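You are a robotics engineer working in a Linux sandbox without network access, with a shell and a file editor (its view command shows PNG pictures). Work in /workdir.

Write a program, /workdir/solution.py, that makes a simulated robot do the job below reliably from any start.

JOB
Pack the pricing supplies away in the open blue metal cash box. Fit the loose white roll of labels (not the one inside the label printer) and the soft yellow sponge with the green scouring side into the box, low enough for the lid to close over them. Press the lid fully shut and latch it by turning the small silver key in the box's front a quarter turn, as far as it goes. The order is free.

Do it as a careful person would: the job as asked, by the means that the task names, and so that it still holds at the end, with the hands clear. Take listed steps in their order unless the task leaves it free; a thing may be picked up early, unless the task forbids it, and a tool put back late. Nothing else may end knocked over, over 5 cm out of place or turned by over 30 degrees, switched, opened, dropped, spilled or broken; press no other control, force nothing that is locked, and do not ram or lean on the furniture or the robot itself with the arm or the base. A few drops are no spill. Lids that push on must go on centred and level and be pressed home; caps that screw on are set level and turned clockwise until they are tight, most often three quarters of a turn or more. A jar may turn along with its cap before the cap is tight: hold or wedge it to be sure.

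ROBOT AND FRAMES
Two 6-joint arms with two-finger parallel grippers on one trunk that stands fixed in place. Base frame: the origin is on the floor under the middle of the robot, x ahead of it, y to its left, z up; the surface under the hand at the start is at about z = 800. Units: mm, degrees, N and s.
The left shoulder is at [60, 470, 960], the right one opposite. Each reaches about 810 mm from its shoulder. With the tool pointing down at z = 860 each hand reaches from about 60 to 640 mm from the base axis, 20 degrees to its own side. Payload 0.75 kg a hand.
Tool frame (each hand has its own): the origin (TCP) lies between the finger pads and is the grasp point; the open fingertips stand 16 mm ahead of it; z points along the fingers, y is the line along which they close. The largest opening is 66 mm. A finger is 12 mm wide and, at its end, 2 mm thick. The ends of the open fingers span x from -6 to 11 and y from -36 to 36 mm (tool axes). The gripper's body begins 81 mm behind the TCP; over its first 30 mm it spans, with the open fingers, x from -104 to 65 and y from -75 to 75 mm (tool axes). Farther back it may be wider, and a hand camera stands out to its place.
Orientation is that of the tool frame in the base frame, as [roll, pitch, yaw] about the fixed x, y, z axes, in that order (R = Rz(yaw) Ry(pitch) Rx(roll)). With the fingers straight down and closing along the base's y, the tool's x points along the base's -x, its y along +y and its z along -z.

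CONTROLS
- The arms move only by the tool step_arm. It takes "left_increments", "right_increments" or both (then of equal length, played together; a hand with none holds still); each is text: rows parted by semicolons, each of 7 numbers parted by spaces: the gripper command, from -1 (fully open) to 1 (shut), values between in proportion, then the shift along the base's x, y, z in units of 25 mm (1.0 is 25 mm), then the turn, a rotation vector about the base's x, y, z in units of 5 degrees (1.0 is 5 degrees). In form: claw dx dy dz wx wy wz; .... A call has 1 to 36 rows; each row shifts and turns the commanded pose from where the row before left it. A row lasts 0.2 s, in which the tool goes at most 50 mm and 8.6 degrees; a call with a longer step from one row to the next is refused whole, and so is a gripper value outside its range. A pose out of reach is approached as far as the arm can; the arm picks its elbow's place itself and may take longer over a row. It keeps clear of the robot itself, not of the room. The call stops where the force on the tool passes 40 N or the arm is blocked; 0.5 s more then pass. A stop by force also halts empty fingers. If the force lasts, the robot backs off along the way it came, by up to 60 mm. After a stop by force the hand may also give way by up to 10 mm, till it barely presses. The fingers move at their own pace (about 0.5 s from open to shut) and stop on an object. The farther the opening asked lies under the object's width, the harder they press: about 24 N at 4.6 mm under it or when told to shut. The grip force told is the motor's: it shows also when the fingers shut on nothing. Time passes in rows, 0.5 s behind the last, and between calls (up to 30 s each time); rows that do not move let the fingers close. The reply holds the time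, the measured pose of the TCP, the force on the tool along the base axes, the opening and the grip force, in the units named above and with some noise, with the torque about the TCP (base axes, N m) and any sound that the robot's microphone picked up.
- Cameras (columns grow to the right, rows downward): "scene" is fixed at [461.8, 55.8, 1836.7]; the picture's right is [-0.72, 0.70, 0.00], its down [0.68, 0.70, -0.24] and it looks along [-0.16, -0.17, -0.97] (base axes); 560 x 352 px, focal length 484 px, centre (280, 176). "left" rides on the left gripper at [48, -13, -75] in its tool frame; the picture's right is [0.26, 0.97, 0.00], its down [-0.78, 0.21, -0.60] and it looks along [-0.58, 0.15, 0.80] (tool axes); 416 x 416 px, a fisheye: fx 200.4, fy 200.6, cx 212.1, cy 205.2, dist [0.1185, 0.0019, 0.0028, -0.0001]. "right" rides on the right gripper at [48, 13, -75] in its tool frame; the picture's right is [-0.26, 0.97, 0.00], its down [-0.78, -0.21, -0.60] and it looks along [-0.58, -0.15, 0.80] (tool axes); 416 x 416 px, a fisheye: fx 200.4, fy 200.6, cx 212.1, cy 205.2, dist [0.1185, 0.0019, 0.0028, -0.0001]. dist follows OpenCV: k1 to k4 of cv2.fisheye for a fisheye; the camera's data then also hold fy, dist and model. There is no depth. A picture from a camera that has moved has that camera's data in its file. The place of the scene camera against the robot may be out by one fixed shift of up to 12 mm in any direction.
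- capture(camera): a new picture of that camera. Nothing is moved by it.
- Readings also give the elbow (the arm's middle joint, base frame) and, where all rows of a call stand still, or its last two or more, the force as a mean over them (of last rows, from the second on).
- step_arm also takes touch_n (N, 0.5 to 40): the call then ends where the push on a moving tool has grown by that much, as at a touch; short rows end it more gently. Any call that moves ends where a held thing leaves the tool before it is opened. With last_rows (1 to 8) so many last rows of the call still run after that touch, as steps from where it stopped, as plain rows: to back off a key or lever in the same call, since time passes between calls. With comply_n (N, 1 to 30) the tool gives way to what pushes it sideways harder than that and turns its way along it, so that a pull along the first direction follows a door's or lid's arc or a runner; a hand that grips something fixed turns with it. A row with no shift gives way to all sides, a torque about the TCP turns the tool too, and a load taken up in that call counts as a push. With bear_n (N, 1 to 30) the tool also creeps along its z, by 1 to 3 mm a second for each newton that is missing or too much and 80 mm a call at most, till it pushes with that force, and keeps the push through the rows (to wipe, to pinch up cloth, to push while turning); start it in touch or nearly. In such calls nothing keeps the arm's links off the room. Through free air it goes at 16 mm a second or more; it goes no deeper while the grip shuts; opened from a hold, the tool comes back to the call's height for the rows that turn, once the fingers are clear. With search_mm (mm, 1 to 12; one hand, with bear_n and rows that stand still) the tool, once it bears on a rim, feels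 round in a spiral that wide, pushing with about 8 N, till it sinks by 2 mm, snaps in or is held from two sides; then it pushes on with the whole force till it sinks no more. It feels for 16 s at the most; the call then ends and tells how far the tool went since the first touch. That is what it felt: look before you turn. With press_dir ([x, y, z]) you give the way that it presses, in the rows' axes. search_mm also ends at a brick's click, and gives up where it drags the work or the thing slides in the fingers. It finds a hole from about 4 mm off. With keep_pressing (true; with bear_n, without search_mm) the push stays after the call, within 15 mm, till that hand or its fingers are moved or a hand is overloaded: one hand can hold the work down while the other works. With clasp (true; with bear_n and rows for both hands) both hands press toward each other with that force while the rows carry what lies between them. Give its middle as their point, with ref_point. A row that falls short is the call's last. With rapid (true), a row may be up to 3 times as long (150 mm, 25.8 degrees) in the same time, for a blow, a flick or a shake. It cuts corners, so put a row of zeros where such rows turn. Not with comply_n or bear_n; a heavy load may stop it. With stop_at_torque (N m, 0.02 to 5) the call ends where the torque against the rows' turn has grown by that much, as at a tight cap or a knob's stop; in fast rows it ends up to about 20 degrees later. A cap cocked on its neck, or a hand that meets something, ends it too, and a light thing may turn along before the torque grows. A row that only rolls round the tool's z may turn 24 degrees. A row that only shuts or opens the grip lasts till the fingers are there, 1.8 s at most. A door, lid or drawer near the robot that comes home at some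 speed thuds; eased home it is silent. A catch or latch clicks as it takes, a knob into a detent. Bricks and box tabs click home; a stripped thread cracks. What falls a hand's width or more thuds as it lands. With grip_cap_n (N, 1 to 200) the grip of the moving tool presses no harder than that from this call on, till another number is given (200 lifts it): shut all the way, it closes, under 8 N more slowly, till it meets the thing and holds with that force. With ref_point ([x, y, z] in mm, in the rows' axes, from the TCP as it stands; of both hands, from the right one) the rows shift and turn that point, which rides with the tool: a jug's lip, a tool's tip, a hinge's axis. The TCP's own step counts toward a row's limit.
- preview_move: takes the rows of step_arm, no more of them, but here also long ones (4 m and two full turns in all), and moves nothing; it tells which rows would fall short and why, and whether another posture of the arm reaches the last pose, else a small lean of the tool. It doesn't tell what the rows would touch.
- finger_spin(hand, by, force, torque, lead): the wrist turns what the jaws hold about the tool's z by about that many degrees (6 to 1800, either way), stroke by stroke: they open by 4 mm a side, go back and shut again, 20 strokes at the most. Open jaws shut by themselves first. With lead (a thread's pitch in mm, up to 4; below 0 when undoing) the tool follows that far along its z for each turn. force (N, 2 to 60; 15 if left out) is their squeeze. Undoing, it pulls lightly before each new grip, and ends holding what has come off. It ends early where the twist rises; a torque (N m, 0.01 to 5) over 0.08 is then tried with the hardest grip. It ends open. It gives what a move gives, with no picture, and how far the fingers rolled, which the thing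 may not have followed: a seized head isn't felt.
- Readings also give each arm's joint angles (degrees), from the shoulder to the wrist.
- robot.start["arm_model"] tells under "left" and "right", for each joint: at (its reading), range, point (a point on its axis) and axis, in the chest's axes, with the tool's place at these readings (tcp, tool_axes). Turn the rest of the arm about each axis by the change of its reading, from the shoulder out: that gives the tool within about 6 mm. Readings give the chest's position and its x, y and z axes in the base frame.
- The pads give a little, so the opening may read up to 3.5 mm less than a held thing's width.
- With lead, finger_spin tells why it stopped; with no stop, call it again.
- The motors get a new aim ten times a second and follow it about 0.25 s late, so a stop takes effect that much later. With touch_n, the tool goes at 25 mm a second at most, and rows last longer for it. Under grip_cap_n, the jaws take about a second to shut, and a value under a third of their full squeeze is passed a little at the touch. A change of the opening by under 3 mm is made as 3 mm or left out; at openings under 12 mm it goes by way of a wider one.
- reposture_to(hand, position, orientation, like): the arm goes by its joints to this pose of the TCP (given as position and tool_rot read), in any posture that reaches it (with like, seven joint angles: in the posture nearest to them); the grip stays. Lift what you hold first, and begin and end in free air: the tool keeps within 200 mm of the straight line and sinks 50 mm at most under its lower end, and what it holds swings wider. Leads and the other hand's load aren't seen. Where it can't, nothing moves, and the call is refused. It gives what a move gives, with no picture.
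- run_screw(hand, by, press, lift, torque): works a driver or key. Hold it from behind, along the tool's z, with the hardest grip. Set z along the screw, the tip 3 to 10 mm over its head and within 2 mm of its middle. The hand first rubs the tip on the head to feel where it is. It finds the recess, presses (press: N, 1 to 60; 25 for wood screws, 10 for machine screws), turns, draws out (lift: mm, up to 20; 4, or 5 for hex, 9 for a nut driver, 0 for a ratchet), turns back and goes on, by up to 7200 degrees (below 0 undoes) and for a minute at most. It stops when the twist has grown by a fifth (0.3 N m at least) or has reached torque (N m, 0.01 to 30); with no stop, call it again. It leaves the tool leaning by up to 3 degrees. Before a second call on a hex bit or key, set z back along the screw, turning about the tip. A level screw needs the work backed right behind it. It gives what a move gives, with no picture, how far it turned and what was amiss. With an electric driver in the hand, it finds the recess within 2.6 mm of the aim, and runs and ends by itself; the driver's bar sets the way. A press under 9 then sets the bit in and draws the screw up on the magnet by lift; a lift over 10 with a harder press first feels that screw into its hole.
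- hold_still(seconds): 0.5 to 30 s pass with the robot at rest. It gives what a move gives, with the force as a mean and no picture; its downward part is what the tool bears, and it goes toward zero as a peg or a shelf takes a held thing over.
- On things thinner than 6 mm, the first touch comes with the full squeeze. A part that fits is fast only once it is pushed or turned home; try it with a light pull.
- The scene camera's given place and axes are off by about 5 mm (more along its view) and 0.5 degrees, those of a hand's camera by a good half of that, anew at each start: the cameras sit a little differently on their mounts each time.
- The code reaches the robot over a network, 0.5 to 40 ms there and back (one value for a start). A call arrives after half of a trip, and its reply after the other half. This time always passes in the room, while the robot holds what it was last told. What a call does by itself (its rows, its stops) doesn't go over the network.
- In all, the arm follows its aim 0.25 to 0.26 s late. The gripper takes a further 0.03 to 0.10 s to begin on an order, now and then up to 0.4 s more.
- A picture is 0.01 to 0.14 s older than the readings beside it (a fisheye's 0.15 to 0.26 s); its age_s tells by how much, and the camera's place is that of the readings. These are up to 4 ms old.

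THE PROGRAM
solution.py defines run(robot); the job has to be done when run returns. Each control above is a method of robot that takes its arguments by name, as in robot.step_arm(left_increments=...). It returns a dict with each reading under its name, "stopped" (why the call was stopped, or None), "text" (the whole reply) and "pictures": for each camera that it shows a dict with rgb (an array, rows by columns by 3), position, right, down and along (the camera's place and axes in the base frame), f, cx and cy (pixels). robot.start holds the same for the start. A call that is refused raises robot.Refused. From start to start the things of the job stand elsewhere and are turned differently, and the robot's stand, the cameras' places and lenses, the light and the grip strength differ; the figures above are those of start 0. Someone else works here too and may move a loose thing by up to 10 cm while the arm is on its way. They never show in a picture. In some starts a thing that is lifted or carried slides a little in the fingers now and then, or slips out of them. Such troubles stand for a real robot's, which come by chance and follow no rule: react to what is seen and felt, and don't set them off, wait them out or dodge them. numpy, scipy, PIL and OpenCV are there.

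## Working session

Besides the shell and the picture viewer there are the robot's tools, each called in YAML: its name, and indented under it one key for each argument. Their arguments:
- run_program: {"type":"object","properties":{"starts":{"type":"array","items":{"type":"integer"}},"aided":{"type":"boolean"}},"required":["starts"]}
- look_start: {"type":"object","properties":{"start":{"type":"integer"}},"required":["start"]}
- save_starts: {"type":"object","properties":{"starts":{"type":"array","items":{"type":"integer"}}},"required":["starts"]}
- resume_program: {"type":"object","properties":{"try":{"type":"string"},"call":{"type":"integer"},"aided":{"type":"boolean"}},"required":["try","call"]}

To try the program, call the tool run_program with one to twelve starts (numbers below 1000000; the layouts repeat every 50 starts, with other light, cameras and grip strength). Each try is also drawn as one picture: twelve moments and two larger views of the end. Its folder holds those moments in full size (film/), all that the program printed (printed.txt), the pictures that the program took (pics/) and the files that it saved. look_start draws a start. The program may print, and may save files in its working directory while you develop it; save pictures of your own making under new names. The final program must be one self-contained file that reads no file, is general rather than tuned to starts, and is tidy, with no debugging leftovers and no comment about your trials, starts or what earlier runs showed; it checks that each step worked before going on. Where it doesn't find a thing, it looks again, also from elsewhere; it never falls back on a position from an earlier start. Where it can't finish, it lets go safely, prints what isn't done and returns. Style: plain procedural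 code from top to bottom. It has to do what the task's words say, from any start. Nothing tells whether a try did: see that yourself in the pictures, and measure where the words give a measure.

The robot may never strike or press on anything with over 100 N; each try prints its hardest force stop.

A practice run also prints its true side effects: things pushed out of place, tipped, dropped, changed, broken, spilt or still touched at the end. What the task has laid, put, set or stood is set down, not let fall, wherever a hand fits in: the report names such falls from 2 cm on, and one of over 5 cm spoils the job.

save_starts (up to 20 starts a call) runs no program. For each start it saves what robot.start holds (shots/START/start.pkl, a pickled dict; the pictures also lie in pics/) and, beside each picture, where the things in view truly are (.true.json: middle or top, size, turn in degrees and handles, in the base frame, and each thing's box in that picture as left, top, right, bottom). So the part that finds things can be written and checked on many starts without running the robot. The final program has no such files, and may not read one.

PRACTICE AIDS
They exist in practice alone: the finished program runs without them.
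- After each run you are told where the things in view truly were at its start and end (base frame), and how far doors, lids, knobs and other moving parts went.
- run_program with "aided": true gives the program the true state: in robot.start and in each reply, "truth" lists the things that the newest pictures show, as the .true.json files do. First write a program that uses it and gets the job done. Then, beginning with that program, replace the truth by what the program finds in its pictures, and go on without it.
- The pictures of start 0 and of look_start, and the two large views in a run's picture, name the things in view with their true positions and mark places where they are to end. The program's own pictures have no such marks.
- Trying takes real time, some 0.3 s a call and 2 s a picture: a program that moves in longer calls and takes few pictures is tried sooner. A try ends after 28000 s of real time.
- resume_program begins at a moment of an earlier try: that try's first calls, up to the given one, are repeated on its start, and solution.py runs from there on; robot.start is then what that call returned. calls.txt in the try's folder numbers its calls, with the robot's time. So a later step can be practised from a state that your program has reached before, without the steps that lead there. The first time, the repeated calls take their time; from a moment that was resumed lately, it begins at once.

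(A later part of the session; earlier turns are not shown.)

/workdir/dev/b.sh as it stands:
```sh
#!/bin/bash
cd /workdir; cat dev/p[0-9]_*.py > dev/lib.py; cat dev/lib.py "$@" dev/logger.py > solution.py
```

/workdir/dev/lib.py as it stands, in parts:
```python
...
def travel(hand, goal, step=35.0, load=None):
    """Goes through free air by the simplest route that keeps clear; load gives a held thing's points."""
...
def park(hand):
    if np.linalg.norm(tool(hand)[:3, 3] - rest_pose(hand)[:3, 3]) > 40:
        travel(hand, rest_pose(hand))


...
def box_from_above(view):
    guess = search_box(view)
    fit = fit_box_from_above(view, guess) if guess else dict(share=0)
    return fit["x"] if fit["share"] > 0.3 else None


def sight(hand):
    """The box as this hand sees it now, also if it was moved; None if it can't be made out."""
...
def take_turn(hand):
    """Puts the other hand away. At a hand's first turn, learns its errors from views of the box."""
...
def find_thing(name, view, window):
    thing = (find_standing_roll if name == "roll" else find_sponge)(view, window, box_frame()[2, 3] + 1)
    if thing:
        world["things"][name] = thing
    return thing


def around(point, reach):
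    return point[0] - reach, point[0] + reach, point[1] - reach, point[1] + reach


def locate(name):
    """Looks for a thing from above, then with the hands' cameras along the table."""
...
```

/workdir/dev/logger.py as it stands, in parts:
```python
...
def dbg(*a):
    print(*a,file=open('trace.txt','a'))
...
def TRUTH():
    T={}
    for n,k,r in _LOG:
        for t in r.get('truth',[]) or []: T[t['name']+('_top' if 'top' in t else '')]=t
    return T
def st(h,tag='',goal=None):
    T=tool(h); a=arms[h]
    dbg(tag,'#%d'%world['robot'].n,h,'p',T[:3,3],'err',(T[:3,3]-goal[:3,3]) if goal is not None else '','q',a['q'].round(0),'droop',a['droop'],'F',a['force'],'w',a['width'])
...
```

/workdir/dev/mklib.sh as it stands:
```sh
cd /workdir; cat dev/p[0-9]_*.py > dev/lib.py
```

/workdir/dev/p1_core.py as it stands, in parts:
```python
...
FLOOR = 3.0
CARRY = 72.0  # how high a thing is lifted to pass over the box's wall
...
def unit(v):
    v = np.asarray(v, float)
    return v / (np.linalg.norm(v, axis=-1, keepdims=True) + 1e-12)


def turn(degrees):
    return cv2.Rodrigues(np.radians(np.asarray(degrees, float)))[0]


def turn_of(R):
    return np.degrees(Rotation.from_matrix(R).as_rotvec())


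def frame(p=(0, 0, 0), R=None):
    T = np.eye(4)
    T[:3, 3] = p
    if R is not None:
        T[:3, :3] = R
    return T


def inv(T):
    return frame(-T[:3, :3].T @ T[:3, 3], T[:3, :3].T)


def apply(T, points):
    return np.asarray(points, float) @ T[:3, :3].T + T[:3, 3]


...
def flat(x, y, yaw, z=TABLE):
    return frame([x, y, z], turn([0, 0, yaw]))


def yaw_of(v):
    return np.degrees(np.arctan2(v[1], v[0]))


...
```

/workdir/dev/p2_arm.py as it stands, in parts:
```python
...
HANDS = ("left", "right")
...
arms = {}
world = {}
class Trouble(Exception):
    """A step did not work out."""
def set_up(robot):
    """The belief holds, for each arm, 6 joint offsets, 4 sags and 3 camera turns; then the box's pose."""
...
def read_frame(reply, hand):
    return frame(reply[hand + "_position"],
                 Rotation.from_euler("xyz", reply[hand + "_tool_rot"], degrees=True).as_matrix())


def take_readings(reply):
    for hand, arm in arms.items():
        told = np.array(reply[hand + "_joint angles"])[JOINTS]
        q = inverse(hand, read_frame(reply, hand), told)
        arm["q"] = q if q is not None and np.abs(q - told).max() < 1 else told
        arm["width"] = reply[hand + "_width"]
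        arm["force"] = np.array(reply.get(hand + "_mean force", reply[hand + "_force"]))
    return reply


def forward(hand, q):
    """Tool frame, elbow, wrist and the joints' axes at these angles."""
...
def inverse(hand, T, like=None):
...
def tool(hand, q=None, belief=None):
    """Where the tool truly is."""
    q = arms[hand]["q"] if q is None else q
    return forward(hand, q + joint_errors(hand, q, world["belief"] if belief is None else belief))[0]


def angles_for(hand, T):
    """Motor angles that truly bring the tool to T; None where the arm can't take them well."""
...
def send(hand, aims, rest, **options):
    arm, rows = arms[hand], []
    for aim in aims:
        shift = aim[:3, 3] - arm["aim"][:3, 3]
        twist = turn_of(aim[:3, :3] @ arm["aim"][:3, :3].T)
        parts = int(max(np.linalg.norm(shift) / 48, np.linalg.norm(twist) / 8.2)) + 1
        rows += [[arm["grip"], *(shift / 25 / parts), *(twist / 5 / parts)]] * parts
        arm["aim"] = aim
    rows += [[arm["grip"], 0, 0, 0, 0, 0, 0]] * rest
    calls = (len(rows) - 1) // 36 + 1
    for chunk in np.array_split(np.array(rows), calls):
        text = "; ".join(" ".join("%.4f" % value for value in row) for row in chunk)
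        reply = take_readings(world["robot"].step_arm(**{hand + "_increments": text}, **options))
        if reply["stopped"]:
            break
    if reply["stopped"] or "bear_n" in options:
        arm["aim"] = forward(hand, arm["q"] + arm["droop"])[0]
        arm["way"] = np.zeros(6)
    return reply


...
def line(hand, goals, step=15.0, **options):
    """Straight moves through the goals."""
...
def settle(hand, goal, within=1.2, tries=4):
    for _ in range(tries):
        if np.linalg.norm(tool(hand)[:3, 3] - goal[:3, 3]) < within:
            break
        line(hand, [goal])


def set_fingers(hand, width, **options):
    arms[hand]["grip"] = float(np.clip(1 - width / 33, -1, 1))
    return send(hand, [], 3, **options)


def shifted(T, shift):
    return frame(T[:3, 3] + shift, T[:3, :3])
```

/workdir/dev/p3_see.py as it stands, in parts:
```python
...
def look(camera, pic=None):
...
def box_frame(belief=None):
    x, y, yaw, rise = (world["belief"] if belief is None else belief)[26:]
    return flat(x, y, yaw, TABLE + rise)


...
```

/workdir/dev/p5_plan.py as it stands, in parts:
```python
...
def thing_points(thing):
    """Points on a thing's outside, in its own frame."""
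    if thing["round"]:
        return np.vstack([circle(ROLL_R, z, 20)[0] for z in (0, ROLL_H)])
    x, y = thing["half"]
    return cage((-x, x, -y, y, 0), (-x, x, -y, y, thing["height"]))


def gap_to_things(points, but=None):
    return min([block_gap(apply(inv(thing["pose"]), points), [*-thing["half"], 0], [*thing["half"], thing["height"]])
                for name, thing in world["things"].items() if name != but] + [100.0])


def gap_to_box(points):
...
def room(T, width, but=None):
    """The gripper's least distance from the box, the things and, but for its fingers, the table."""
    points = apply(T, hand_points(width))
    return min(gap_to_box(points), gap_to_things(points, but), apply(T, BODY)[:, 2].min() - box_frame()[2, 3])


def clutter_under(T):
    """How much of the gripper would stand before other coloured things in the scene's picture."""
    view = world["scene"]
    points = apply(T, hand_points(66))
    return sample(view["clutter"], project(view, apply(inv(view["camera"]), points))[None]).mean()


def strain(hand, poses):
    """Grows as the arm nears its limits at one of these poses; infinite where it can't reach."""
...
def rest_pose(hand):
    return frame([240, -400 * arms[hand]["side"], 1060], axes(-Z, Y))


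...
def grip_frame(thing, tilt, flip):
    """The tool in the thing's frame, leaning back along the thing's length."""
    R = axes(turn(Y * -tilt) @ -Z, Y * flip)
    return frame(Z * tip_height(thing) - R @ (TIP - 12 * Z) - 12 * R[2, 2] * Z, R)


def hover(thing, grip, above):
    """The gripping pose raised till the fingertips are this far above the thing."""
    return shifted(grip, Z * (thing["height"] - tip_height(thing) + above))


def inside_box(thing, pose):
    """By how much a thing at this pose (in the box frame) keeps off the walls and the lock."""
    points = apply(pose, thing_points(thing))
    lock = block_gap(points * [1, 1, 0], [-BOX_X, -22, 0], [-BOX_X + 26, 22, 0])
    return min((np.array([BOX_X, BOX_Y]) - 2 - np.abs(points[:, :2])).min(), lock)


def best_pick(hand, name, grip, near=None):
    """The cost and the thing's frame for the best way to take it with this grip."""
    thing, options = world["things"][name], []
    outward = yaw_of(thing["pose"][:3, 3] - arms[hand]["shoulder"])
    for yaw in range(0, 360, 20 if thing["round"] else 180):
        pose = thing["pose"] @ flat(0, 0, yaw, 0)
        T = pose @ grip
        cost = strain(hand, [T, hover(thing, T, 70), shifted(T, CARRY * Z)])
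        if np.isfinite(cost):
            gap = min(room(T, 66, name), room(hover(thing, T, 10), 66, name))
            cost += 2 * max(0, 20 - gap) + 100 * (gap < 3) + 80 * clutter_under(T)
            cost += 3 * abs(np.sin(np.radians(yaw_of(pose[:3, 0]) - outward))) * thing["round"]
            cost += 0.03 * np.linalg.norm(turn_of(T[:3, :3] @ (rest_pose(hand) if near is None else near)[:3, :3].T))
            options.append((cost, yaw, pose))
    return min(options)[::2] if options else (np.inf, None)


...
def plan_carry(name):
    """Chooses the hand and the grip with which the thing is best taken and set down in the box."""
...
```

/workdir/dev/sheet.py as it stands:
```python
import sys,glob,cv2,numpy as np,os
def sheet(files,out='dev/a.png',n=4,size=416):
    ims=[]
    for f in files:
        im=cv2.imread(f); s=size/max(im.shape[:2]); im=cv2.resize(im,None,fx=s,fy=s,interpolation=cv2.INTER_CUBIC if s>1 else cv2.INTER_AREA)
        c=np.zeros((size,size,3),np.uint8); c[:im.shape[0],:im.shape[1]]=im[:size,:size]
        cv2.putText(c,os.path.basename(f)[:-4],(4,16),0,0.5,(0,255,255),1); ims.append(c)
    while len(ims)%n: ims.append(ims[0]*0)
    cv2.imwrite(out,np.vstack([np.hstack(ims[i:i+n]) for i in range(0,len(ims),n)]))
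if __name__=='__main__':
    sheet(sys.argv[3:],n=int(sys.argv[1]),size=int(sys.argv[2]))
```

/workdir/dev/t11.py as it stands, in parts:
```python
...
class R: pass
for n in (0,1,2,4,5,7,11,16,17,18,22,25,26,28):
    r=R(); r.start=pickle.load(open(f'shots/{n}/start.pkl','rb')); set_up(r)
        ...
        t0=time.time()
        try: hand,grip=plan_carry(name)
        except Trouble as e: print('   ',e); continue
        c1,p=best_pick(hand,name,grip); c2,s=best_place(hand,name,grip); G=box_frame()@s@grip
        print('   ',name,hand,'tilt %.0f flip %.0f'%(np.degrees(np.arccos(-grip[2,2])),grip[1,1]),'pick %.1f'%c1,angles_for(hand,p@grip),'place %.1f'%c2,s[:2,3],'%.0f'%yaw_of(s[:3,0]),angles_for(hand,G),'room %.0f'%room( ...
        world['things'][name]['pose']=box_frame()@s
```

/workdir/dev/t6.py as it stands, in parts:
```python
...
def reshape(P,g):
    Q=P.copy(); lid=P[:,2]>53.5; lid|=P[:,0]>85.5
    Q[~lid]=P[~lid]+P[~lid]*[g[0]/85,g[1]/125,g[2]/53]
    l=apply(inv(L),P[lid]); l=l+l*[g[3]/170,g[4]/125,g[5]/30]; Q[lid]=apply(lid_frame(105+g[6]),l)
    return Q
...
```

```bash
cd /workdir; python - <<'E'
s=open('/workdir/dev/p5_plan.py').read()
s=s[:s.index('def best_pick')]+'''def tightness(gap):
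    return 0.25 * max(0, 23 - gap) ** 2


def best_pick(hand, name, grip, near=None):
    """The cost and the thing's frame for the best way to take it with this grip."""
    thing, options = world["things"][name], []
    outward = yaw_of(thing["pose"][:3, 3] - arms[hand]["shoulder"])
    for yaw in range(0, 360, 20 if thing["round"] else 180):
        pose = thing["pose"] @ flat(0, 0, yaw, 0)
        T = pose @ grip
        cost = strain(hand, [T, hover(thing, T, 70), shifted(T, CARRY * Z)])
        if np.isfinite(cost):
            cost += 0.5 * tightness(min(room(T, 66, name), room(hover(thing, T, 10), 66, name)))
            cost += 80 * clutter_under(T) + 3 * abs(np.sin(np.radians(yaw_of(pose[:3, 0]) - outward))) * thing["round"]
            cost += 0.03 * np.linalg.norm(turn_of(T[:3, :3] @ (rest_pose(hand) if near is None else near)[:3, :3].T))
            options.append((cost, yaw, pose))
    return min(options)[::2] if options else (np.inf, None)


def spots_in_box(name):
    """Places for the thing in its half of the box, in the box frame, each with a cost."""
    thing, box = world["things"][name], box_frame()
    for x, y, yaw in np.mgrid[-32:15:14, 48:85:12, -120:121:15].reshape(3, -1).T:
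        spot = flat(x, -y if name == "roll" else y, yaw, FLOOR)
        margin = min(inside_box(thing, spot), gap_to_things(apply(box @ spot, thing_points(thing)), name), y - 32)
        if margin > 10:
            yield spot, max(0, 22 - margin) + 0.01 * abs(yaw)


def spots_between_hands(name):
    """Free places on the table before the box that both hands reach."""
    thing, box = world["things"][name], box_frame()
    for x, y, yaw in np.mgrid[-250:-169:20, -60:61:30, -120:121:20].reshape(3, -1).T:
        pose = flat(box[0, 3] + x, y, yaw, box[2, 3])
        points = apply(pose, thing_points(thing))
        if points[:, 0].min() > 230 and min(gap_to_box(points) - 35, gap_to_things(points, name)) > 30:
            yield inv(box) @ pose, 0.05 * abs(y - box[1, 3])


def best_place(hand, name, grip, spots):
    """The cost and the spot for the best way to set the thing down with this grip."""
    options = []
    for spot, cost in spots:
        T = box_frame() @ spot @ grip
        if inverse(hand, shifted(T, CARRY * Z)) is not None:
            cost += strain(hand, [T, shifted(T, CARRY * Z)])
            if np.isfinite(cost):
                cost += tightness(min(room(T, 66, name), room(shifted(T, CARRY * Z), 66, name)))
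                options.append((cost, len(options), spot))
    return min(options)[::2] if options else (np.inf, None)


def best_carry(name, spots):
    """The cost, the hand and the grip with which the thing is best brought to one of the spots."""
    best = (np.inf, None, None)
    for tilt in (0, 12, 24, 34, 44):
        for hand in HANDS:
            for flip in (1, -1):
                grip = grip_frame(world["things"][name], tilt, flip)
                cost = 0.4 * tilt + 6 * (flip < 0) + best_pick(hand, name, grip)[0]
                if cost < best[0]:
                    cost += best_place(hand, name, grip, spots)[0]
                if cost < best[0]:
                    best = (cost, hand, grip)
    return best
'''
open('/workdir/dev/p5_plan.py','w').write(s)
s=open('/workdir/dev/t11.py').read()
s=s.replace('''        try: hand,grip=plan_carry(name)
        except Trouble as e: print('   ',e); continue
''','''        spots=list(spots_in_box(name)); c,hand,grip=best_carry(name,spots)
        if c>55:
            sp=list(spots_between_hands(name)); c0,hand,grip=best_carry(name,sp); s=best_place(hand,name,grip,sp)[1]; world['things'][name]['pose']=box_frame()@s
            print('    relay %.0f %.0f'%(c,c0),hand,(box_frame()@s)[:2,3]); c,hand,grip=best_carry(name,spots)
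''').replace('best_place(hand,name,grip);','best_place(hand,name,grip,spots);').replace("'pick %.1f'%c1","'c %.0f pick %.1f'%(c,c1)").replace("(0,1,2,4,5,7,11,16,17,18,22,25,26,28)","(0,2,4,7,16,18,22,23,26,28)")
open('/workdir/dev/t11.py','w').write(s)
E
bash dev/mklib.sh; python dev/t11.py
```

```text
0 (471.0, -50.0) views [8, 8]
    roll right tilt 0 flip 1 c 2 pick 1.8 [ 29.  22. 105.   0.  54. -11.] place 0.6 [ -4. -60.] -60 [ 41.  45.  61.   0.  73. 101.] room 26 0.8s
    sponge left tilt 24 flip 1 c 25 pick 1.0 [ 59.  20. 116. -34.  46. 108.] place 13.9 [-4. 60.] -90 [ 43.  51.  56.  21.  57. -56.] room 18 0.3s
2 (491.0, -85.0) views [8, 8]
    roll right tilt 0 flip 1 c 3 pick 2.2 [ 11.  -5. 144.   0.  41.  -9.] place 0.6 [ -4. -60.] -60 [37. 44. 64.  0. 72. 97.] room 26 0.8s
    sponge left tilt 34 flip -1 c 41 pick 2.1 [ 32.  23. 117.  47.  50.  57.] place 19.0 [-4. 48.] -90 [ 43.  59.  45.  30.  55. 120.] room 17 0.4s
4 (471.0, -100.0) views [8, 8]
    roll right tilt 0 flip 1 c 3 pick 1.9 [ 40.  11. 122.   0.  47.  -0.] place 0.6 [ -4. -60.] -60 [37. 39. 74.  0. 67. 97.] room 26 0.9s
    relay 67 6 left [281.   0.]
    sponge right tilt 0 flip 1 c 17 pick 2.4 [ 65.  42.  71.   0.  67. -15.] place 14.9 [-4. 48.] -75 [ 46.  58.  41.   0.  81. 121.] room 21 0.5s
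7 (521.0, 50.0) views [8, 8]
    roll left tilt 44 flip 1 c 23 pick 4.2 [ 66.  54.  57. -34.  33.  49.] place 0.8 [ 10. -60.] -75 [ 38.  53.  58.  41.  39. -63.] room 23 1.2s
    sponge left tilt 12 flip 1 c 14 pick 1.5 [ 16.  28.  98. -14.  49.  73.] place 7.9 [-4. 60.] -90 [ 35.  51.  55.  11.  67. -58.] room 23 0.3s
16 (519.0, 104.0) views [8, 8]
    relay 75 5 right [269.  30.]
    roll left tilt 24 flip 1 c 13 pick 2.6 [ 69.  25. 103. -22.  32.  46.] place 0.5 [ 10. -60.] -45 [42. 49. 57.  2. 49. -4.] room 26 2.3s
    sponge left tilt 0 flip 1 c 9 pick 1.6 [ 42.   7. 132.   0.  41.  96.] place 6.9 [-4. 48.] -90 [ 35.  50.  56.   0.  74. -55.] room 25 0.4s
18 (521.0, -50.0) views [8, 8]
    roll right tilt 12 flip 1 c 7 pick 1.5 [ 45.  20. 108.  -2.  40.   6.] place 0.8 [ -4. -60.] 75 [ 36.  48.  58.   8.  65. -42.] room 25 1.0s
    sponge left tilt 34 flip -1 c 40 pick 2.7 [ 32.  16. 129.  61.  35.  63.] place 18.2 [-4. 48.] -90 [ 38.  59.  45.  32.  57. 115.] room 17 0.3s
22 (558.0, 121.0) views [8, 8]
    relay 152 7 right [308.  30.]
    roll left tilt 24 flip 1 c 16 pick 2.4 [ 64.  27.  99. -18.  33.  38.] place 4.0 [ -4. -60.] -30 [41. 52. 53. -6. 52. 14.] room 20 2.0s
    sponge left tilt 0 flip 1 c 13 pick 2.2 [ 33.  20. 112.   0.  48. 107.] place 11.2 [-4. 60.] 90 [ 30.  54.  48.   0.  78. 120.] room 25 0.3s
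23 (521.0, -50.0) views [8, 8]
    roll right tilt 12 flip 1 c 8 pick 2.2 [ 32.  22. 106.   3.  41. -10.] place 0.8 [ -4. -60.] 75 [ 36.  48.  58.   8.  65. -42.] room 25 1.0s
    sponge left tilt 34 flip -1 c 40 pick 2.3 [10. 41. 82. 36. 69. 62.] place 18.2 [-4. 48.] -90 [ 38.  59.  45.  32.  57. 115.] room 17 0.3s
26 (523.0, 68.0) views [8, 8]
    roll right tilt 34 flip -1 c 34 pick 2.1 [34. 39. 83. -3. 92. -5.] place 12.0 [ -4. -60.] 90 [ 38.  60.  41.  30.  61. 118.] room 19 0.9s
    sponge left tilt 12 flip 1 c 13 pick 1.3 [  8.  24. 105.  10.  41. -39.] place 6.9 [-4. 48.] -90 [ 34.  50.  56.  11.  67. -59.] room 23 0.4s
28 (521.0, 50.0) views [8, 8]
    roll right tilt 34 flip -1 c 32 pick 5.0 [28. 35. 90. 39. 63. 67.] place 7.2 [ -4. -60.] 90 [ 37.  56.  49.  32.  58. 114.] room 19 1.0s
    sponge left tilt 12 flip 1 c 13 pick 0.5 [ 37.  12. 126. -10.  32.  33.] place 7.9 [-4. 60.] -90 [ 35.  51.  55.  11.  67. -58.] room 23 0.3s
```

```bash
cd /workdir; cat > dev/p7_pack.py <<'E'


# ---------------------------------------------------------------- packing

def raise_hand(hand, rise, **options):
    """Goes up, and toward the shoulder too where straight up is out of reach."""
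    inward = unit((arms[hand]["shoulder"] - tool(hand)[:3, 3]) * [1, 1, 0])
    for back in (0, 15, 30, 50):
        goal = shifted(tool(hand), rise * Z + back * inward)
        if angles_for(hand, goal) is not None:
            break
    return line(hand, [goal], 10, **options)


def pick_up(hand, name, grip):
    """Homes in on the thing with the hand's camera, grips and lifts it. Gives the grip as it came out."""
    thing = world["things"][name]
    pose = best_pick(hand, name, grip)[1]
    set_fingers(hand, 66)
    travel(hand, hover(thing, pose @ grip, 70))
    for above, within in ((70, 25), (30, 8), (10, 6)):
        settle(hand, hover(thing, pose @ grip, above), 1.5, 2)
        seen = find_thing(name, look(hand), around(pose[:3, 3], 90))
        dbg('  seen',above,None if seen is None else (seen['pose'][:2,3],round(yaw_of(seen['pose'][:3,0]),1),round(seen['score'],2),round(seen['share'],2)))
        if seen is None or seen["height"] != thing["height"] or np.linalg.norm(seen["pose"][:3, 3] - pose[:3, 3]) > within:
            raise_hand(hand, 75 - above)
            raise Trouble("the %s is not where it was" % name)
        pose = best_pick(hand, name, grip, pose @ grip)[1] if False else match_turn(seen, pose)
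    goal = pose @ grip
    settle(hand, hover(thing, goal, 6), 1.0)
    st(hand,'over',hover(thing, goal, 6))
    line(hand, [goal], 4, free=False, rest=2)
    st(hand,'down',goal); look(hand)
    if tool(hand)[2, 3] - goal[2, 3] > 9:
        raise_hand(hand, 70)
        raise Trouble("the fingers did not go down beside the %s" % name)
    held = inv(pose) @ tool(hand)
    r=set_fingers(hand, 0, grip_cap_n=20 if name == "roll" else 8)
    st(hand,'shut',goal); dbg(r[hand+'_grasp_force']); look(hand)
    reply = line(hand, [shifted(goal, CARRY * Z)], 8)
    st(hand,'up',shifted(goal, CARRY * Z)); look(hand); dbg(TRUTH()['sponge' if name=='sponge' else 'label roll'])
    if reply["stopped"] or arms[hand]["width"] < 8:
        raise Trouble("the %s slipped from the fingers" % name)
    return held


def match_turn(seen, pose):
    """The thing's newly seen frame, turned by its symmetry to lie nearest to the former one."""
    change = yaw_of(pose[:3, 0]) - yaw_of(seen["pose"][:3, 0])
    return seen["pose"] @ flat(0, 0, change if seen["round"] else 180 * round(change / 180), 0)


def put_down(hand, name, grip, held, spots):
    thing = world["things"][name]
    spot = best_place(hand, name, grip, spots)[1]
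    load = apply(inv(held), thing_points(thing))
    travel(hand, shifted(box_frame() @ spot @ held, CARRY * Z), 20, load)
    box = sight(hand)
    dbg('  box',None if box is None else box[:3,3],world['belief'][26:])
    goal = (box_frame() if box is None else box) @ spot @ held
    settle(hand, shifted(goal, (CARRY - 8) * Z), 2, 2)
    line(hand, [shifted(goal, 15 * Z)], 8)
    st(hand,'low',shifted(goal, 15 * Z))
    line(hand, [shifted(goal, -3 * Z)], 4, free=False, rest=2)
    st(hand,'set',goal)
    set_fingers(hand, 66, grip_cap_n=200)
    st(hand,'open',goal); look(hand)
    raise_hand(hand, CARRY + 10)
    seen = find_thing(name, look(hand), around((goal @ inv(held))[:3, 3], 70))
    dbg('  placed',spot[:2,3],None if seen is None else apply(inv(box_frame()),seen['pose'][:3,3]),TRUTH()['sponge' if name=='sponge' else 'label roll'])


def pack(name):
    locate(name)
    spots = list(spots_in_box(name))
    cost, hand, grip = best_carry(name, spots)
    take_turn(hand)
    locate(name)
    held = pick_up(hand, name, grip)
    put_down(hand, name, grip, held, spots)
E
cat > dev/e6.py <<'E'
def run(robot):
    set_up(robot)
    for h in HANDS: look(h,robot.start['pictures'][h])
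    world['belief'][26:29]=box_from_above(look('scene',robot.start['pictures']['scene']))[:3]
    pack('roll'); pack('sponge'); park('left'); look('scene')
E
dev/b.sh dev/e6.py
```

```text
(no output)
```

run_program:
  starts: [1]
  aided: true

```text
start 1: the program ran to its end; ended at 125 s after 84 calls; force stops 0; side effects: sponge tipped; picture: runs/009_start1/film.png
truly, at the start (base frame, mm): label roll middle [454.0, -204.0, 831.0], turned -111.0 degrees; cash box top [478.0, 0.0, 803.0], turned -90.0 degrees; sponge middle [396.0, 205.0, 816.0]; cash box lid middle [601.0, 0.0, 933.0], turned to 105.0 degrees (shut 0.0, open 105.0); cash box key middle [381.0, 4.0, 826.0], turned to -0.0 degrees (shut 0.0, open 90.0); cash box middle [471.0, 0.0, 828.0], turned -90.0 degrees; rubber stamp middle [530.0, -280.0, 839.0], turned -90.0 degrees; stock card middle [540.0, 220.0, 800.0], turned -90.0 degrees
truly, at the end (base frame, mm): label roll middle [470.0, -59.0, 835.0], turned -55.0 degrees; cash box top [478.0, 0.0, 803.0], turned -90.0 degrees; sponge middle [469.0, 64.0, 837.0]; cash box lid middle [601.0, 0.0, 933.0], turned to 105.0 degrees (shut 0.0, open 105.0); cash box key middle [381.0, 4.0, 826.0], turned to -0.0 degrees (shut 0.0, open 90.0); spray bottle middle [525.0, 580.0, 935.0], turned -70.0 degrees; rubber stamp middle [530.0, -280.0, 839.0], turned -90.0 degrees; measuring jug middle [530.0, -660.0, 872.0], turned 10.0 degrees; stock card middle [540.0, 220.0, 800.0], turned -90.0 degrees; print key middle [612.0, -516.0, 852.0], slid to -0.0 (shut 0.0, open 3.0)
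truly, parts that move: cash box lid turns from 0 (shut) to 105 (open) degrees: 105 at the start, 105 to 105 on the way, 105 at the end; cash box key turns from 0 (shut) to 90 (open) degrees: -0 at the start, -0 to -0 on the way, -0 at the end; spray bottle trigger turns from 0 (shut) to 20 (open) degrees: -0 at the start, -0 to -0 on the way, -0 at the end; print key slides from 0 (shut) to 3 (open) mm: -0 at the start, -0 to -0 on the way, -0 at the end; clear key slides from 0 (shut) to 3 (open) mm: -0 at the start, -0 to -0 on the way, -0 at the end; power slider slides from 0 (shut) to 16 (open) mm: 0 at the start, 0 to 0 on the way, 0 at the end; label station lid turns from 0 (shut) to 105 (open) degrees: -0 at the start, -0 to -0 on the way, -0 at the end
```

```bash
cd /workdir; cat $(ls -d runs/* | tail -1)/trace.txt | cut -c1-260
```

```text
  seen 70 (array([ 458.3, -203.3]), np.float64(0.0), np.float32(0.9), np.float64(1.0))
  seen 30 (array([ 456.1, -203.5]), np.float64(0.0), np.float32(0.89), np.float64(1.0))
  seen 10 (array([ 454.8, -203.5]), np.float64(0.0), np.float32(0.79), np.float64(1.0))
over #26 right p [ 457.7 -202.8  886.1] err [ 0.7 -0.   0.5] q [36. 23. 93. -5. 53. 18.] droop [ 0.4 -0.1 -0.6 -1.3 -0.3  1.5] F [-13.3 -10.1  -0.9] w 65.9
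down #27 right p [ 456.6 -203.1  842.8] err [-0.4 -0.4  1.2] q [36. 26. 97. -5. 46. 18.] droop [ 0.4 -0.1 -0.6 -1.3 -0.3  1.5] F [0.8 1.3 5.3] w 65.9
   call 29 right {'grip_cap_n': 20}  None []
shut #29 right p [ 456.8 -202.8  842.6] err [-0.2 -0.1  1. ] q [36. 26. 97. -5. 45. 18.] droop [ 0.4 -0.1 -0.6 -1.3 -0.3  1.5] F [0.9 1.7 6.6] w 57.3
18.1
up #31 right p [ 457.6 -202.2  910.7] err [ 0.6  0.6 -2.9] q [36. 21. 91. -5. 57. 17.] droop [ 0.4 -0.5 -0.5 -1.4 -0.2  1.5] F [ 0.7 -0.6 -9.7] w 57.3
{'name': 'label roll', 'centre': [455.0, -203.0, 900.0], 'size': [58.0, 58.0, 62.0], 'yaw': -111.0, 'tilt': 0, 'foot_top_z': [868.0, 931.0]}
  box [474.4   1.5 801.2] [474.    1.7   0.1   1.4]
low #37 right p [471.2 -57.8 861.3] err [ 0.1 -1.   1.5] q [ 43.  45.  58.   5.  67. -34.] droop [ 0.4 -1.1  0.4 -1.2 -1.7  0.7] F [3.  2.4 4.6] w 57.3
set #38 right p [471.7 -56.8 846.8] err [ 0.5 -0.1  2. ] q [ 43.  46.  60.   6.  64. -34.] droop [ 0.4 -1.1  0.4 -1.2 -1.7  0.7] F [2.9 1.5 9. ] w 57.3
   call 39 right {'grip_cap_n': 200}  None []
open #39 right p [471.5 -56.8 846.8] err [ 0.3 -0.1  2. ] q [ 43.  46.  60.   6.  64. -34.] droop [ 0.4 -1.1  0.4 -1.2 -1.7  0.7] F [-0.7 -0.5 -0.8] w 65.9
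  placed [ -4. -60.] [ -1.5 -57.9   1. ] {'name': 'label roll', 'centre': [470.0, -59.0, 835.0], 'size': [58.0, 58.0, 62.0], 'yaw': -55.0, 'tilt': 0, 'foot_top_z': [804.0, 866.0]}
  seen 70 (array([402.9, 205.6]), np.float64(51.9), np.float32(0.98), np.float64(0.9))
  seen 30 (array([401.9, 205.6]), np.float64(52.0), np.float32(0.96), np.float64(0.75))
  seen 10 (array([401.8, 206.6]), np.float64(52.1), np.float32(0.96), np.float64(0.65))
over #66 left p [403.4 208.9 853.9] err [0.2 0.4 0.7] q [ 43.  24.  98. -14.  62. 105.] droop [-0.2  0.4 -1.5  0.6  0.3 -0.7] F [10.7 -8.  -5.5] w 65.9
down #67 left p [403.3 208.  826. ] err [ 0.1 -0.5 -0.2] q [ 43.  27.  99. -15.  58. 107.] droop [-0.2  0.4 -1.5  0.6  0.3 -0.7] F [ 3.2 -3.   6.6] w 65.9
   call 69 left {'grip_cap_n': 8}  None []
shut #69 left p [402.6 208.7 824.1] err [-0.6  0.2 -2.1] q [ 43.  28.  99. -15.  57. 106.] droop [-0.2  0.4 -1.5  0.6  0.3 -0.7] F [ 2.9 -2.6  4.4] w 23.7
6.5
up #71 left p [403.7 207.5 897.5] err [ 0.5 -1.  -0.7] q [ 43.  21.  94. -13.  69. 103.] droop [-0.3  0.2 -1.3  0.8  0.3 -0.5] F [-1.1  1.9 -8.8] w 23.7
{'name': 'sponge', 'centre': [393.0, 203.0, 906.0], 'corners': [[436.0, 225.0, 924.0], [414.0, 247.0, 887.0], [350.0, 180.0, 886.0], [372.0, 158.0, 925.0]], 'top_z': 939.0}
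  box [478.3  -2.1 801.5] [477.7  -1.8  -0.2   1.9]
low #77 left p [473.4  56.5 843.7] err [-0.8  0.6  1.1] q [ 42.  49.  56.  10.  69. -48.] droop [ 0.3 -0.7 -0.5 -1.  -1.1  0.4] F [ 4.7 -3.6  6.3] w 23.7
set #78 left p [473.3  55.4 827.7] err [-0.9 -0.5  0. ] q [ 42.  50.  56.  10.  67. -49.] droop [ 0.3 -0.7 -0.5 -1.  -1.1  0.4] F [ 3.8 -3.1  7. ] w 23.7
   call 79 left {'grip_cap_n': 200}  None []
open #79 left p [472.1  55.4 823.4] err [-2.1 -0.5 -4.3] q [ 42.  50.  57.  11.  67. -49.] droop [ 0.3 -0.7 -0.5 -1.  -1.1  0.4] F [-0.3  0.7  4.8] w 65.9
  placed [-4. 60.] [-0.6 63.2  1. ] {'name': 'sponge', 'centre': [469.0, 64.0, 837.0], 'corners': [[491.0, 107.0, 817.0], [461.0, 112.0, 856.0], [446.0, 20.0, 855.0], [476.0, 16.0, 818.0]], 'top_z': 869.0}
```

```bash
cd /workdir; python dev/sheet.py 4 400 $(ls runs/009_start1/pics/*left.png | tail -n 10) $(ls runs/009_start1/pics/*right.png | tail -n 7 | head -n 1) $(ls runs/009_start1/pics/*right.png | tail -n 3 | head -n 1)
```

```text
(no output)
```

View /workdir/dev/a.png

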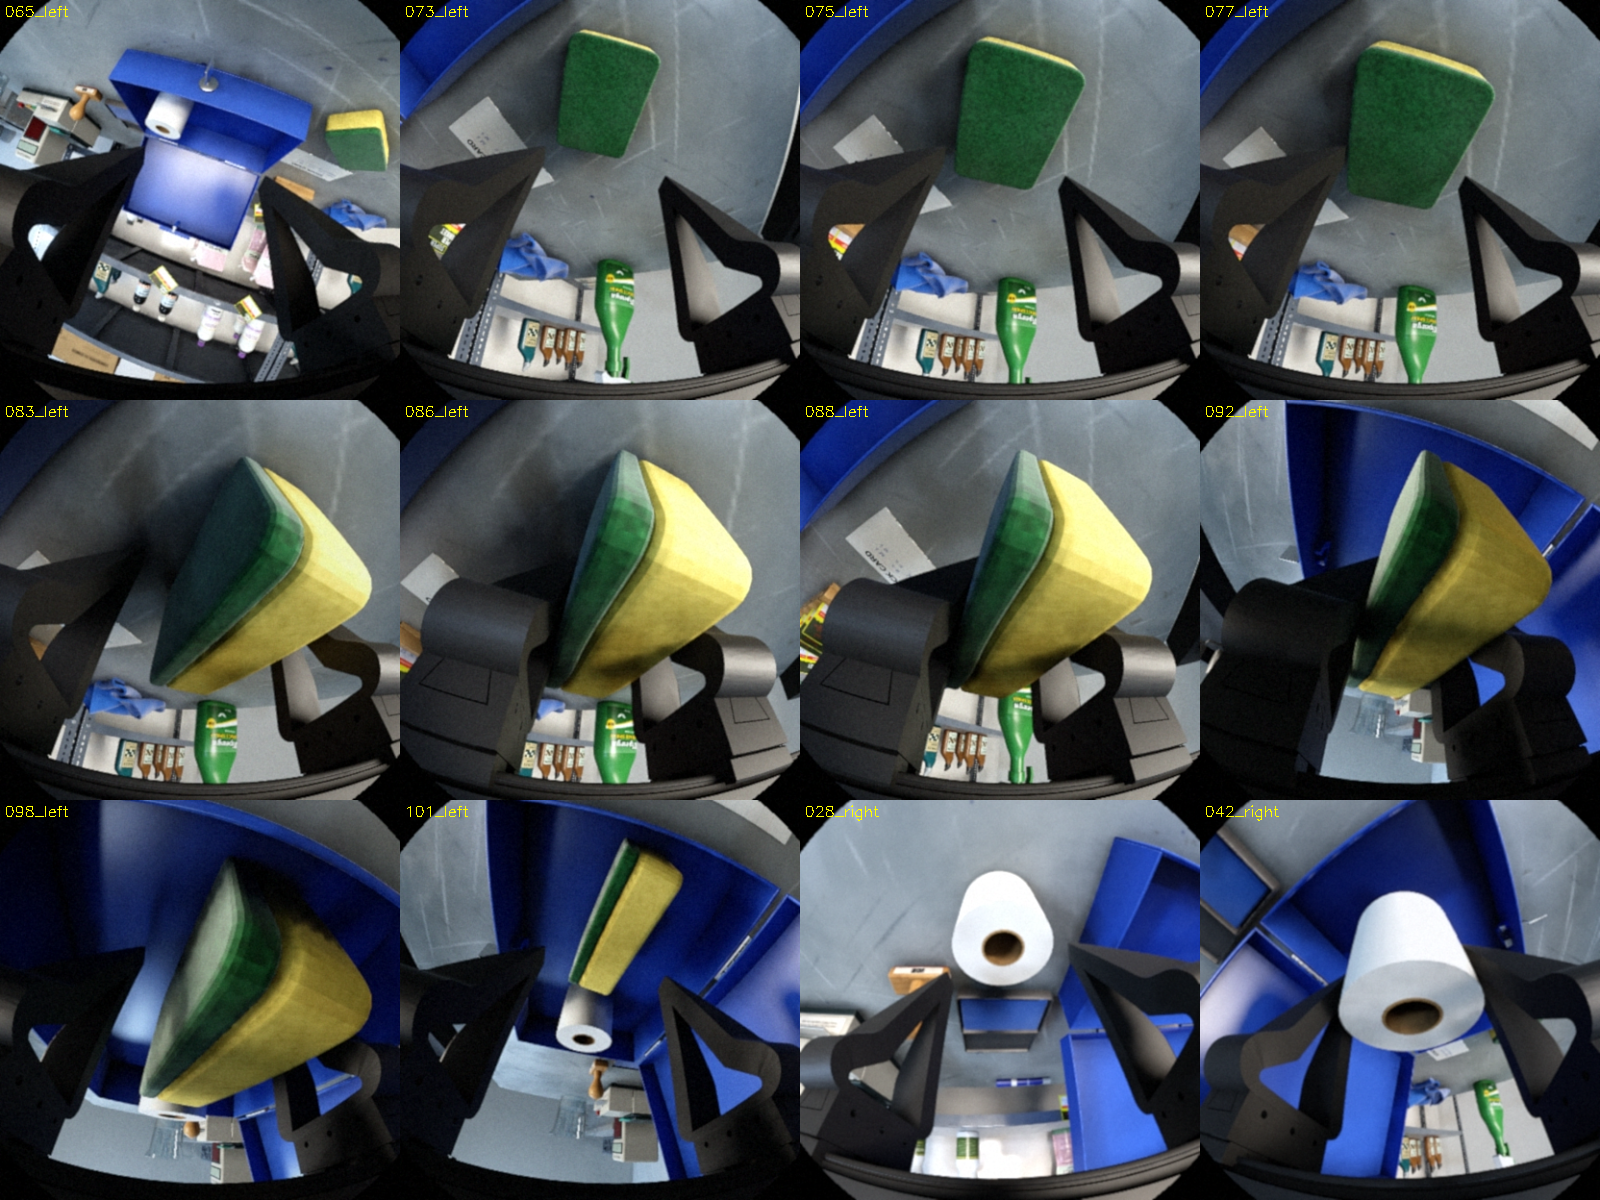

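```bash
cd /workdir; cat > dev/e7.py <<'E'
def sp_state(tag):
    t=TRUTH()['sponge']; c=np.array(t['corners']); dbg('   ',tag,t['centre'],'top',t['top_z'],'cz',c[:,2])
    return t
def rolled(T,ang,about):
    R=turn(T[:3,0]*[1,1,0]*ang); return frame(about+R@(T[:3,3]-about),R@T[:3,:3])
def run(robot):
    set_up(robot)
    for h in HANDS: look(h,robot.start['pictures'][h])
    world['belief'][26:29]=box_from_above(look('scene',robot.start['pictures']['scene']))[:3]
    h='left'; name='sponge'; locate(name); take_turn(h); thing=locate(name)
    grip=grip_frame(thing,0,1); pose=best_pick(h,name,grip)[1]
    travel(h,hover(thing,pose@grip,70))
    def again():
        nonlocal pose
        for above in (40,15):
            line(h,[hover(thing,pose@grip,above)],8); seen=find_thing(name,look(h),around(pose[:3,3],90)); pose=match_turn(seen,pose)
        sp_state('est %s'%pose[:2,3])
    for off in (0,1,-1,2,-2):
        again(); G=pose@frame([0,off,0])@grip
        settle(h,hover(thing,G,8),0.5); line(h,[hover(thing,G,-7)],3,free=False,rest=2)
        dbg('vertical',off,'lat',apply(inv(pose),tool(h)[:3,3])); look(h); sp_state('in')
        line(h,[hover(thing,G,20)],5)
    for s in (1,-1):
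      for roll in (12,):
        again(); G=pose@grip
        a=apply(pose,[0,33*s,24]); R=turn(pose[:3,0]*-roll*s)
        G0=shifted(G,Z*16); G1=frame(a+R@(G0[:3,3]-a),R@G0[:3,:3]); y=pose[:3,1]*s
        line(h,[shifted(G1,6*y+18*Z)],5); line(h,[shifted(G1,6*y)],3,free=False); look(h); sp_state('A down')
        line(h,[shifted(G1,-5*y)],2,free=False); look(h); sp_state('pushed')
        line(h,[shifted(G0,-13*y-Z*2)],2,free=False); look(h); sp_state('level')
        line(h,[shifted(G,-15*y)],3,free=False); look(h); sp_state('down')
        r=set_fingers(h,45); dbg(arms[h]['width'],r['left_grasp_force']); line(h,[shifted(G,-15*y+30*Z)],5); look(h); sp_state('lifted')
        line(h,[shifted(G,-2*Z)],5,free=False); set_fingers(h,66); look(h); sp_state('released'); line(h,[shifted(G,60*Z)],5); look(h); sp_state('left')
E
dev/b.sh dev/e7.py
```

```text
(no output)
```

run_program:
  starts: [1]
  aided: true

```text
start 1: the program crashed; ended at 104 s after 89 calls; force stops 0; side effects: sponge is still touched; picture: runs/010_start1/film.png
truly, at the start (base frame, mm): label roll middle [454.0, -204.0, 831.0], turned -111.0 degrees; cash box top [478.0, 0.0, 803.0], turned -90.0 degrees; sponge middle [396.0, 205.0, 816.0]; cash box lid middle [601.0, 0.0, 933.0], turned to 105.0 degrees (shut 0.0, open 105.0); cash box key middle [381.0, 4.0, 826.0], turned to -0.0 degrees (shut 0.0, open 90.0); cash box middle [471.0, 0.0, 828.0], turned -90.0 degrees; rubber stamp middle [530.0, -280.0, 839.0], turned -90.0 degrees; stock card middle [540.0, 220.0, 800.0], turned -90.0 degrees
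truly, at the end (base frame, mm): label roll middle [454.0, -204.0, 831.0], turned -111.0 degrees; cash box top [478.0, 0.0, 803.0], turned -90.0 degrees; sponge middle [387.0, 208.0, 846.0]; cash box lid middle [601.0, 0.0, 933.0], turned to 105.0 degrees (shut 0.0, open 105.0); cash box key middle [381.0, 4.0, 826.0], turned to -0.0 degrees (shut 0.0, open 90.0); stock card middle [540.0, 220.0, 800.0], turned -90.0 degrees; cash box middle [471.0, 0.0, 828.0], turned -90.0 degrees; price card middle [703.0, 250.0, 844.0], turned -90.0 degrees; price card middle [753.0, 250.0, 844.0], turned -90.0 degrees; card block middle [750.0, 250.0, 813.0], turned -90.0 degrees; spray bottle middle [525.0, 580.0, 935.0], turned -70.0 degrees; rubber stamp middle [530.0, -280.0, 839.0], turned -90.0 degrees; blank price card middle [803.0, 250.0, 844.0], turned -90.0 degrees; microfibre cloth middle [713.0, 477.0, 819.0], its own corners [[753.0, 581.0, 803.0], [809.0, 453.0, 803.0], [640.0, 404.0, 803.0], [715.0, 532.0, 845.0]], 32% lying open; blank price card middle [784.0, 49.0, 800.0], turned -86.0 degrees; measuring jug middle [530.0, -660.0, 872.0], turned 10.0 degrees
truly, parts that move: cash box lid turns from 0 (shut) to 105 (open) degrees: 105 at the start, 105 to 105 on the way, 105 at the end; cash box key turns from 0 (shut) to 90 (open) degrees: -0 at the start, -0 to -0 on the way, -0 at the end; spray bottle trigger turns from 0 (shut) to 20 (open) degrees: -0 at the start, -0 to -0 on the way, -0 at the end
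Traceback (most recent call last):
  File "solution.py", line 1102, in run
    try: _run(_Rob(robot))
         ~~~~^^^^^^^^^^^^^
  File "solution.py", line 1063, in run
    again(); G=pose@grip
    ~~~~~^^
  File "solution.py", line 1054, in again
    line(h,[hover(thing,pose@grip,above)],8); seen=find_thing(name,look(h),around(pose[:3,3],90)); pose=match_turn(seen,pose)
                                                                                                        ~~~~~~~~~~^^^^^^^^^^^
  File "solution.py", line 1007, in match_turn
    change = yaw_of(pose[:3, 0]) - yaw_of(seen["pose"][:3, 0])
                                          ~~~~^^^^^^^^
TypeError: 'NoneType' object is not subscriptable
```

```bash
cd /workdir; cat $(ls -d runs/* | tail -1)/trace.txt | cut -c1-200
```

```text
    est [402.6 206. ] [396.0, 205.0, 816.0] top 832.0 cz [803. 803. 817. 803.]
vertical 0 lat [ 1.5  0.8 37.4]
    in [396.0, 205.0, 817.0] top 834.0 cz [829. 805. 804. 829.]
    est [401.7 206.2] [395.0, 205.0, 816.0] top 832.0 cz [803. 803. 817. 803.]
vertical 1 lat [ 3.5  0.6 40.3]
    in [396.0, 205.0, 817.0] top 834.0 cz [829. 805. 805. 829.]
    est [401.7 205.6] [395.0, 205.0, 816.0] top 832.0 cz [803. 803. 817. 803.]
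vertical -1 lat [ 0.7 -1.  38.9]
    in [395.0, 205.0, 816.0] top 832.0 cz [803. 829. 829. 803.]
    est [401.7 206.2] [395.0, 205.0, 816.0] top 832.0 cz [803. 829. 817. 803.]
vertical 2 lat [ 3.3  2.1 37.4]
    in [396.0, 205.0, 817.0] top 834.0 cz [829. 805. 805. 829.]
    est [401.8 206.6] [395.0, 205.0, 816.0] top 832.0 cz [803. 803. 817. 803.]
vertical -2 lat [ 3.1 -2.8 38.3]
    in [395.0, 205.0, 816.0] top 832.0 cz [804. 817. 817. 804.]
    est [402.1 205.7] [396.0, 205.0, 816.0] top 832.0 cz [803. 803. 817. 803.]
    A down [396.0, 205.0, 816.0] top 832.0 cz [803. 803. 817. 829.]
    pushed [398.0, 202.0, 816.0] top 832.0 cz [829. 803. 803. 829.]
    level [403.0, 197.0, 816.0] top 832.0 cz [803. 803. 803. 829.]
    down [405.0, 195.0, 816.0] top 832.0 cz [803. 803. 803. 829.]
   call 80 left {} STOP stopped in row 3 (left hand): the held thing left the tool; the commanded pose is now the measured one ['stopped in row 3 (left hand): the held thing left the tool; the command
46.8 5.3
    lifted [406.0, 194.0, 844.0] top 860.0 cz [831. 831. 831. 856.]
    released [394.0, 203.0, 816.0] top 832.0 cz [803. 817. 829. 803.]
    left [387.0, 208.0, 846.0] top 874.0 cz [849. 849. 842. 842.]
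Traceback (most recent call last):
  File "solution.py", line 1102, in run
    try: _run(_Rob(robot))
         ~~~~^^^^^^^^^^^^^
  File "solution.py", line 1063, in run
    again(); G=pose@grip
    ~~~~~^^
  File "solution.py", line 1054, in again
    line(h,[hover(thing,pose@grip,above)],8); seen=find_thing(name,look(h),around(pose[:3,3],90)); pose=match_turn(seen,pose)
                                                                                                        ~~~~~~~~~~^^^^^^^^^^^
  File "solution.py", line 1007, in match_turn
    change = yaw_of(pose[:3, 0]) - yaw_of(seen["pose"][:3, 0])
                                          ~~~~^^^^^^^^
TypeError: 'NoneType' object is not subscriptable
```

```bash
cd /workdir; python dev/sheet.py 4 400 $(ls runs/010_start1/pics/*left.png | tail -n 8)
```

```text
(no output)
```

View /workdir/dev/a.png

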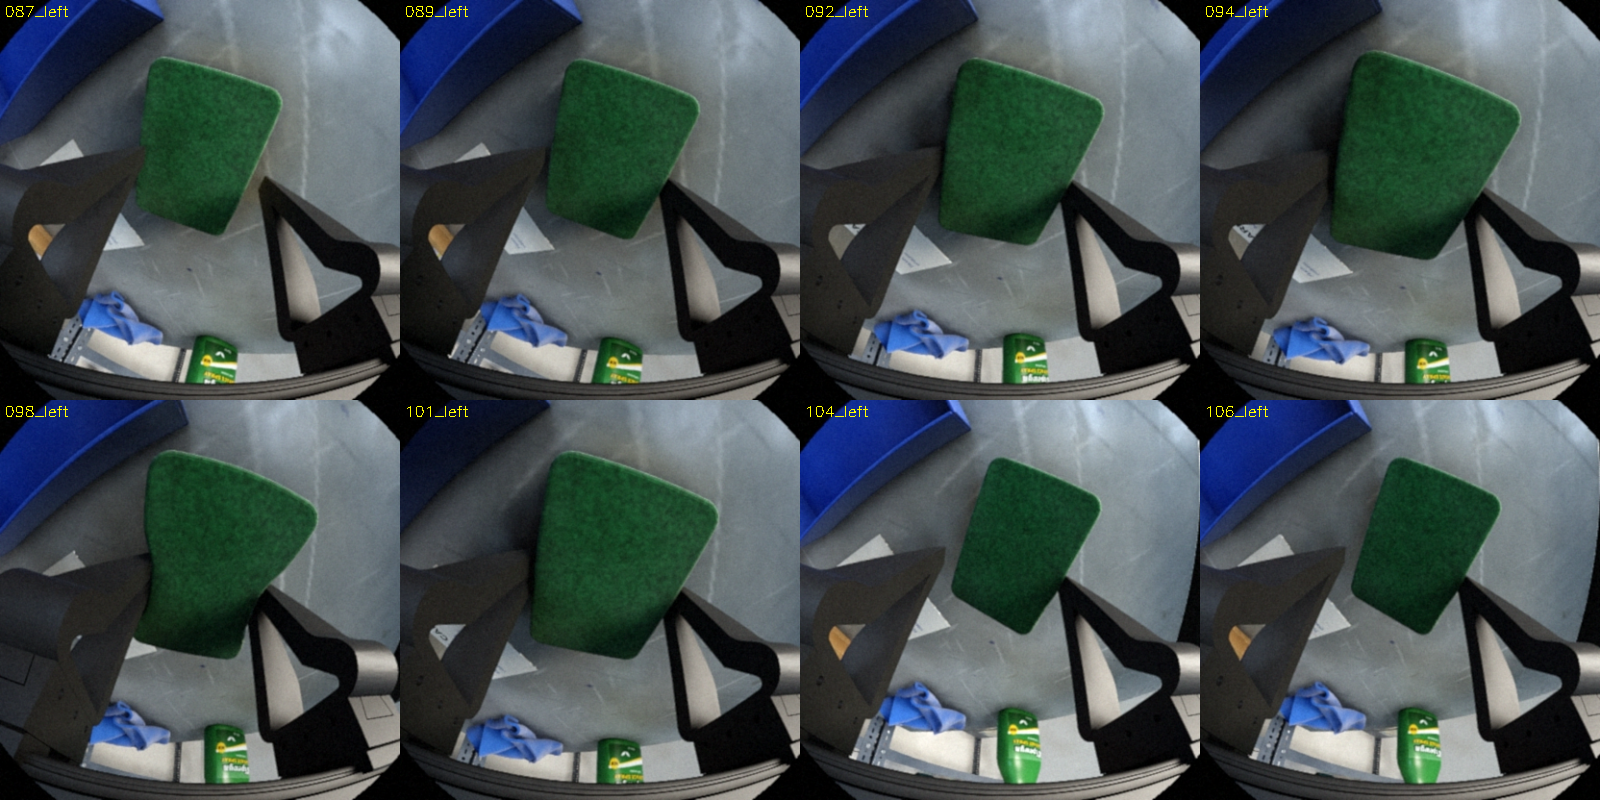

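```bash
cd /workdir; python - <<'E'
s=open('/workdir/dev/p2_arm.py').read()
old=s[s.index('    if reply["stopped"] or "bear_n"'):s.index('    return reply\n\n\ndef follow')]
s=s.replace(old,'''    if reply["stopped"]:
        arm["aim"], arm["way"] = read_frame(reply, hand), np.zeros(6)
''')
open('/workdir/dev/p2_arm.py','w').write(s)
s=open('/workdir/dev/e7.py').read()
s=s[:s.index('    for off in (0,1')]+'''    for k,(w,deep) in enumerate(((60,8),(60,14),(57,8),(57,8),(57,14),(54,8),(54,8),(54,14),(51,8),(51,8))):
        s=1 if k%2 else -1; roll=12
        again(); G=pose@grip
        a=apply(pose,[0,33*s,24]); R=turn(pose[:3,0]*-roll*s)
        G0=shifted(G,Z*16); G1=frame(a+R@(G0[:3,3]-a),R@G0[:3,:3]); y=pose[:3,1]*s; G=shifted(G,Z*(deep-8))
        line(h,[shifted(G1,6*y+18*Z)],5); line(h,[shifted(G1,6*y)],3,free=False)
        line(h,[shifted(G1,-4*y),shifted(G0,-10*y-Z*2),shifted(G,-12*y)],2,free=False); look(h); sp_state('down')
        r=set_fingers(h,w); dbg('W',w,deep,arms[h]['width'],r['left_grasp_force']); line(h,[shifted(G,-12*y+40*Z),shifted(G,30*Z)],8); look(h); sp_state('lifted')
        line(h,[shifted(G,-2*Z)],5,free=False); set_fingers(h,66); line(h,[shifted(G,70*Z)],5); look(h); t=sp_state('left')
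        if t['centre'][2]>820: break
'''
open('/workdir/dev/e7.py','w').write(s)
E
dev/b.sh dev/e7.py
```

```text
(no output)
```

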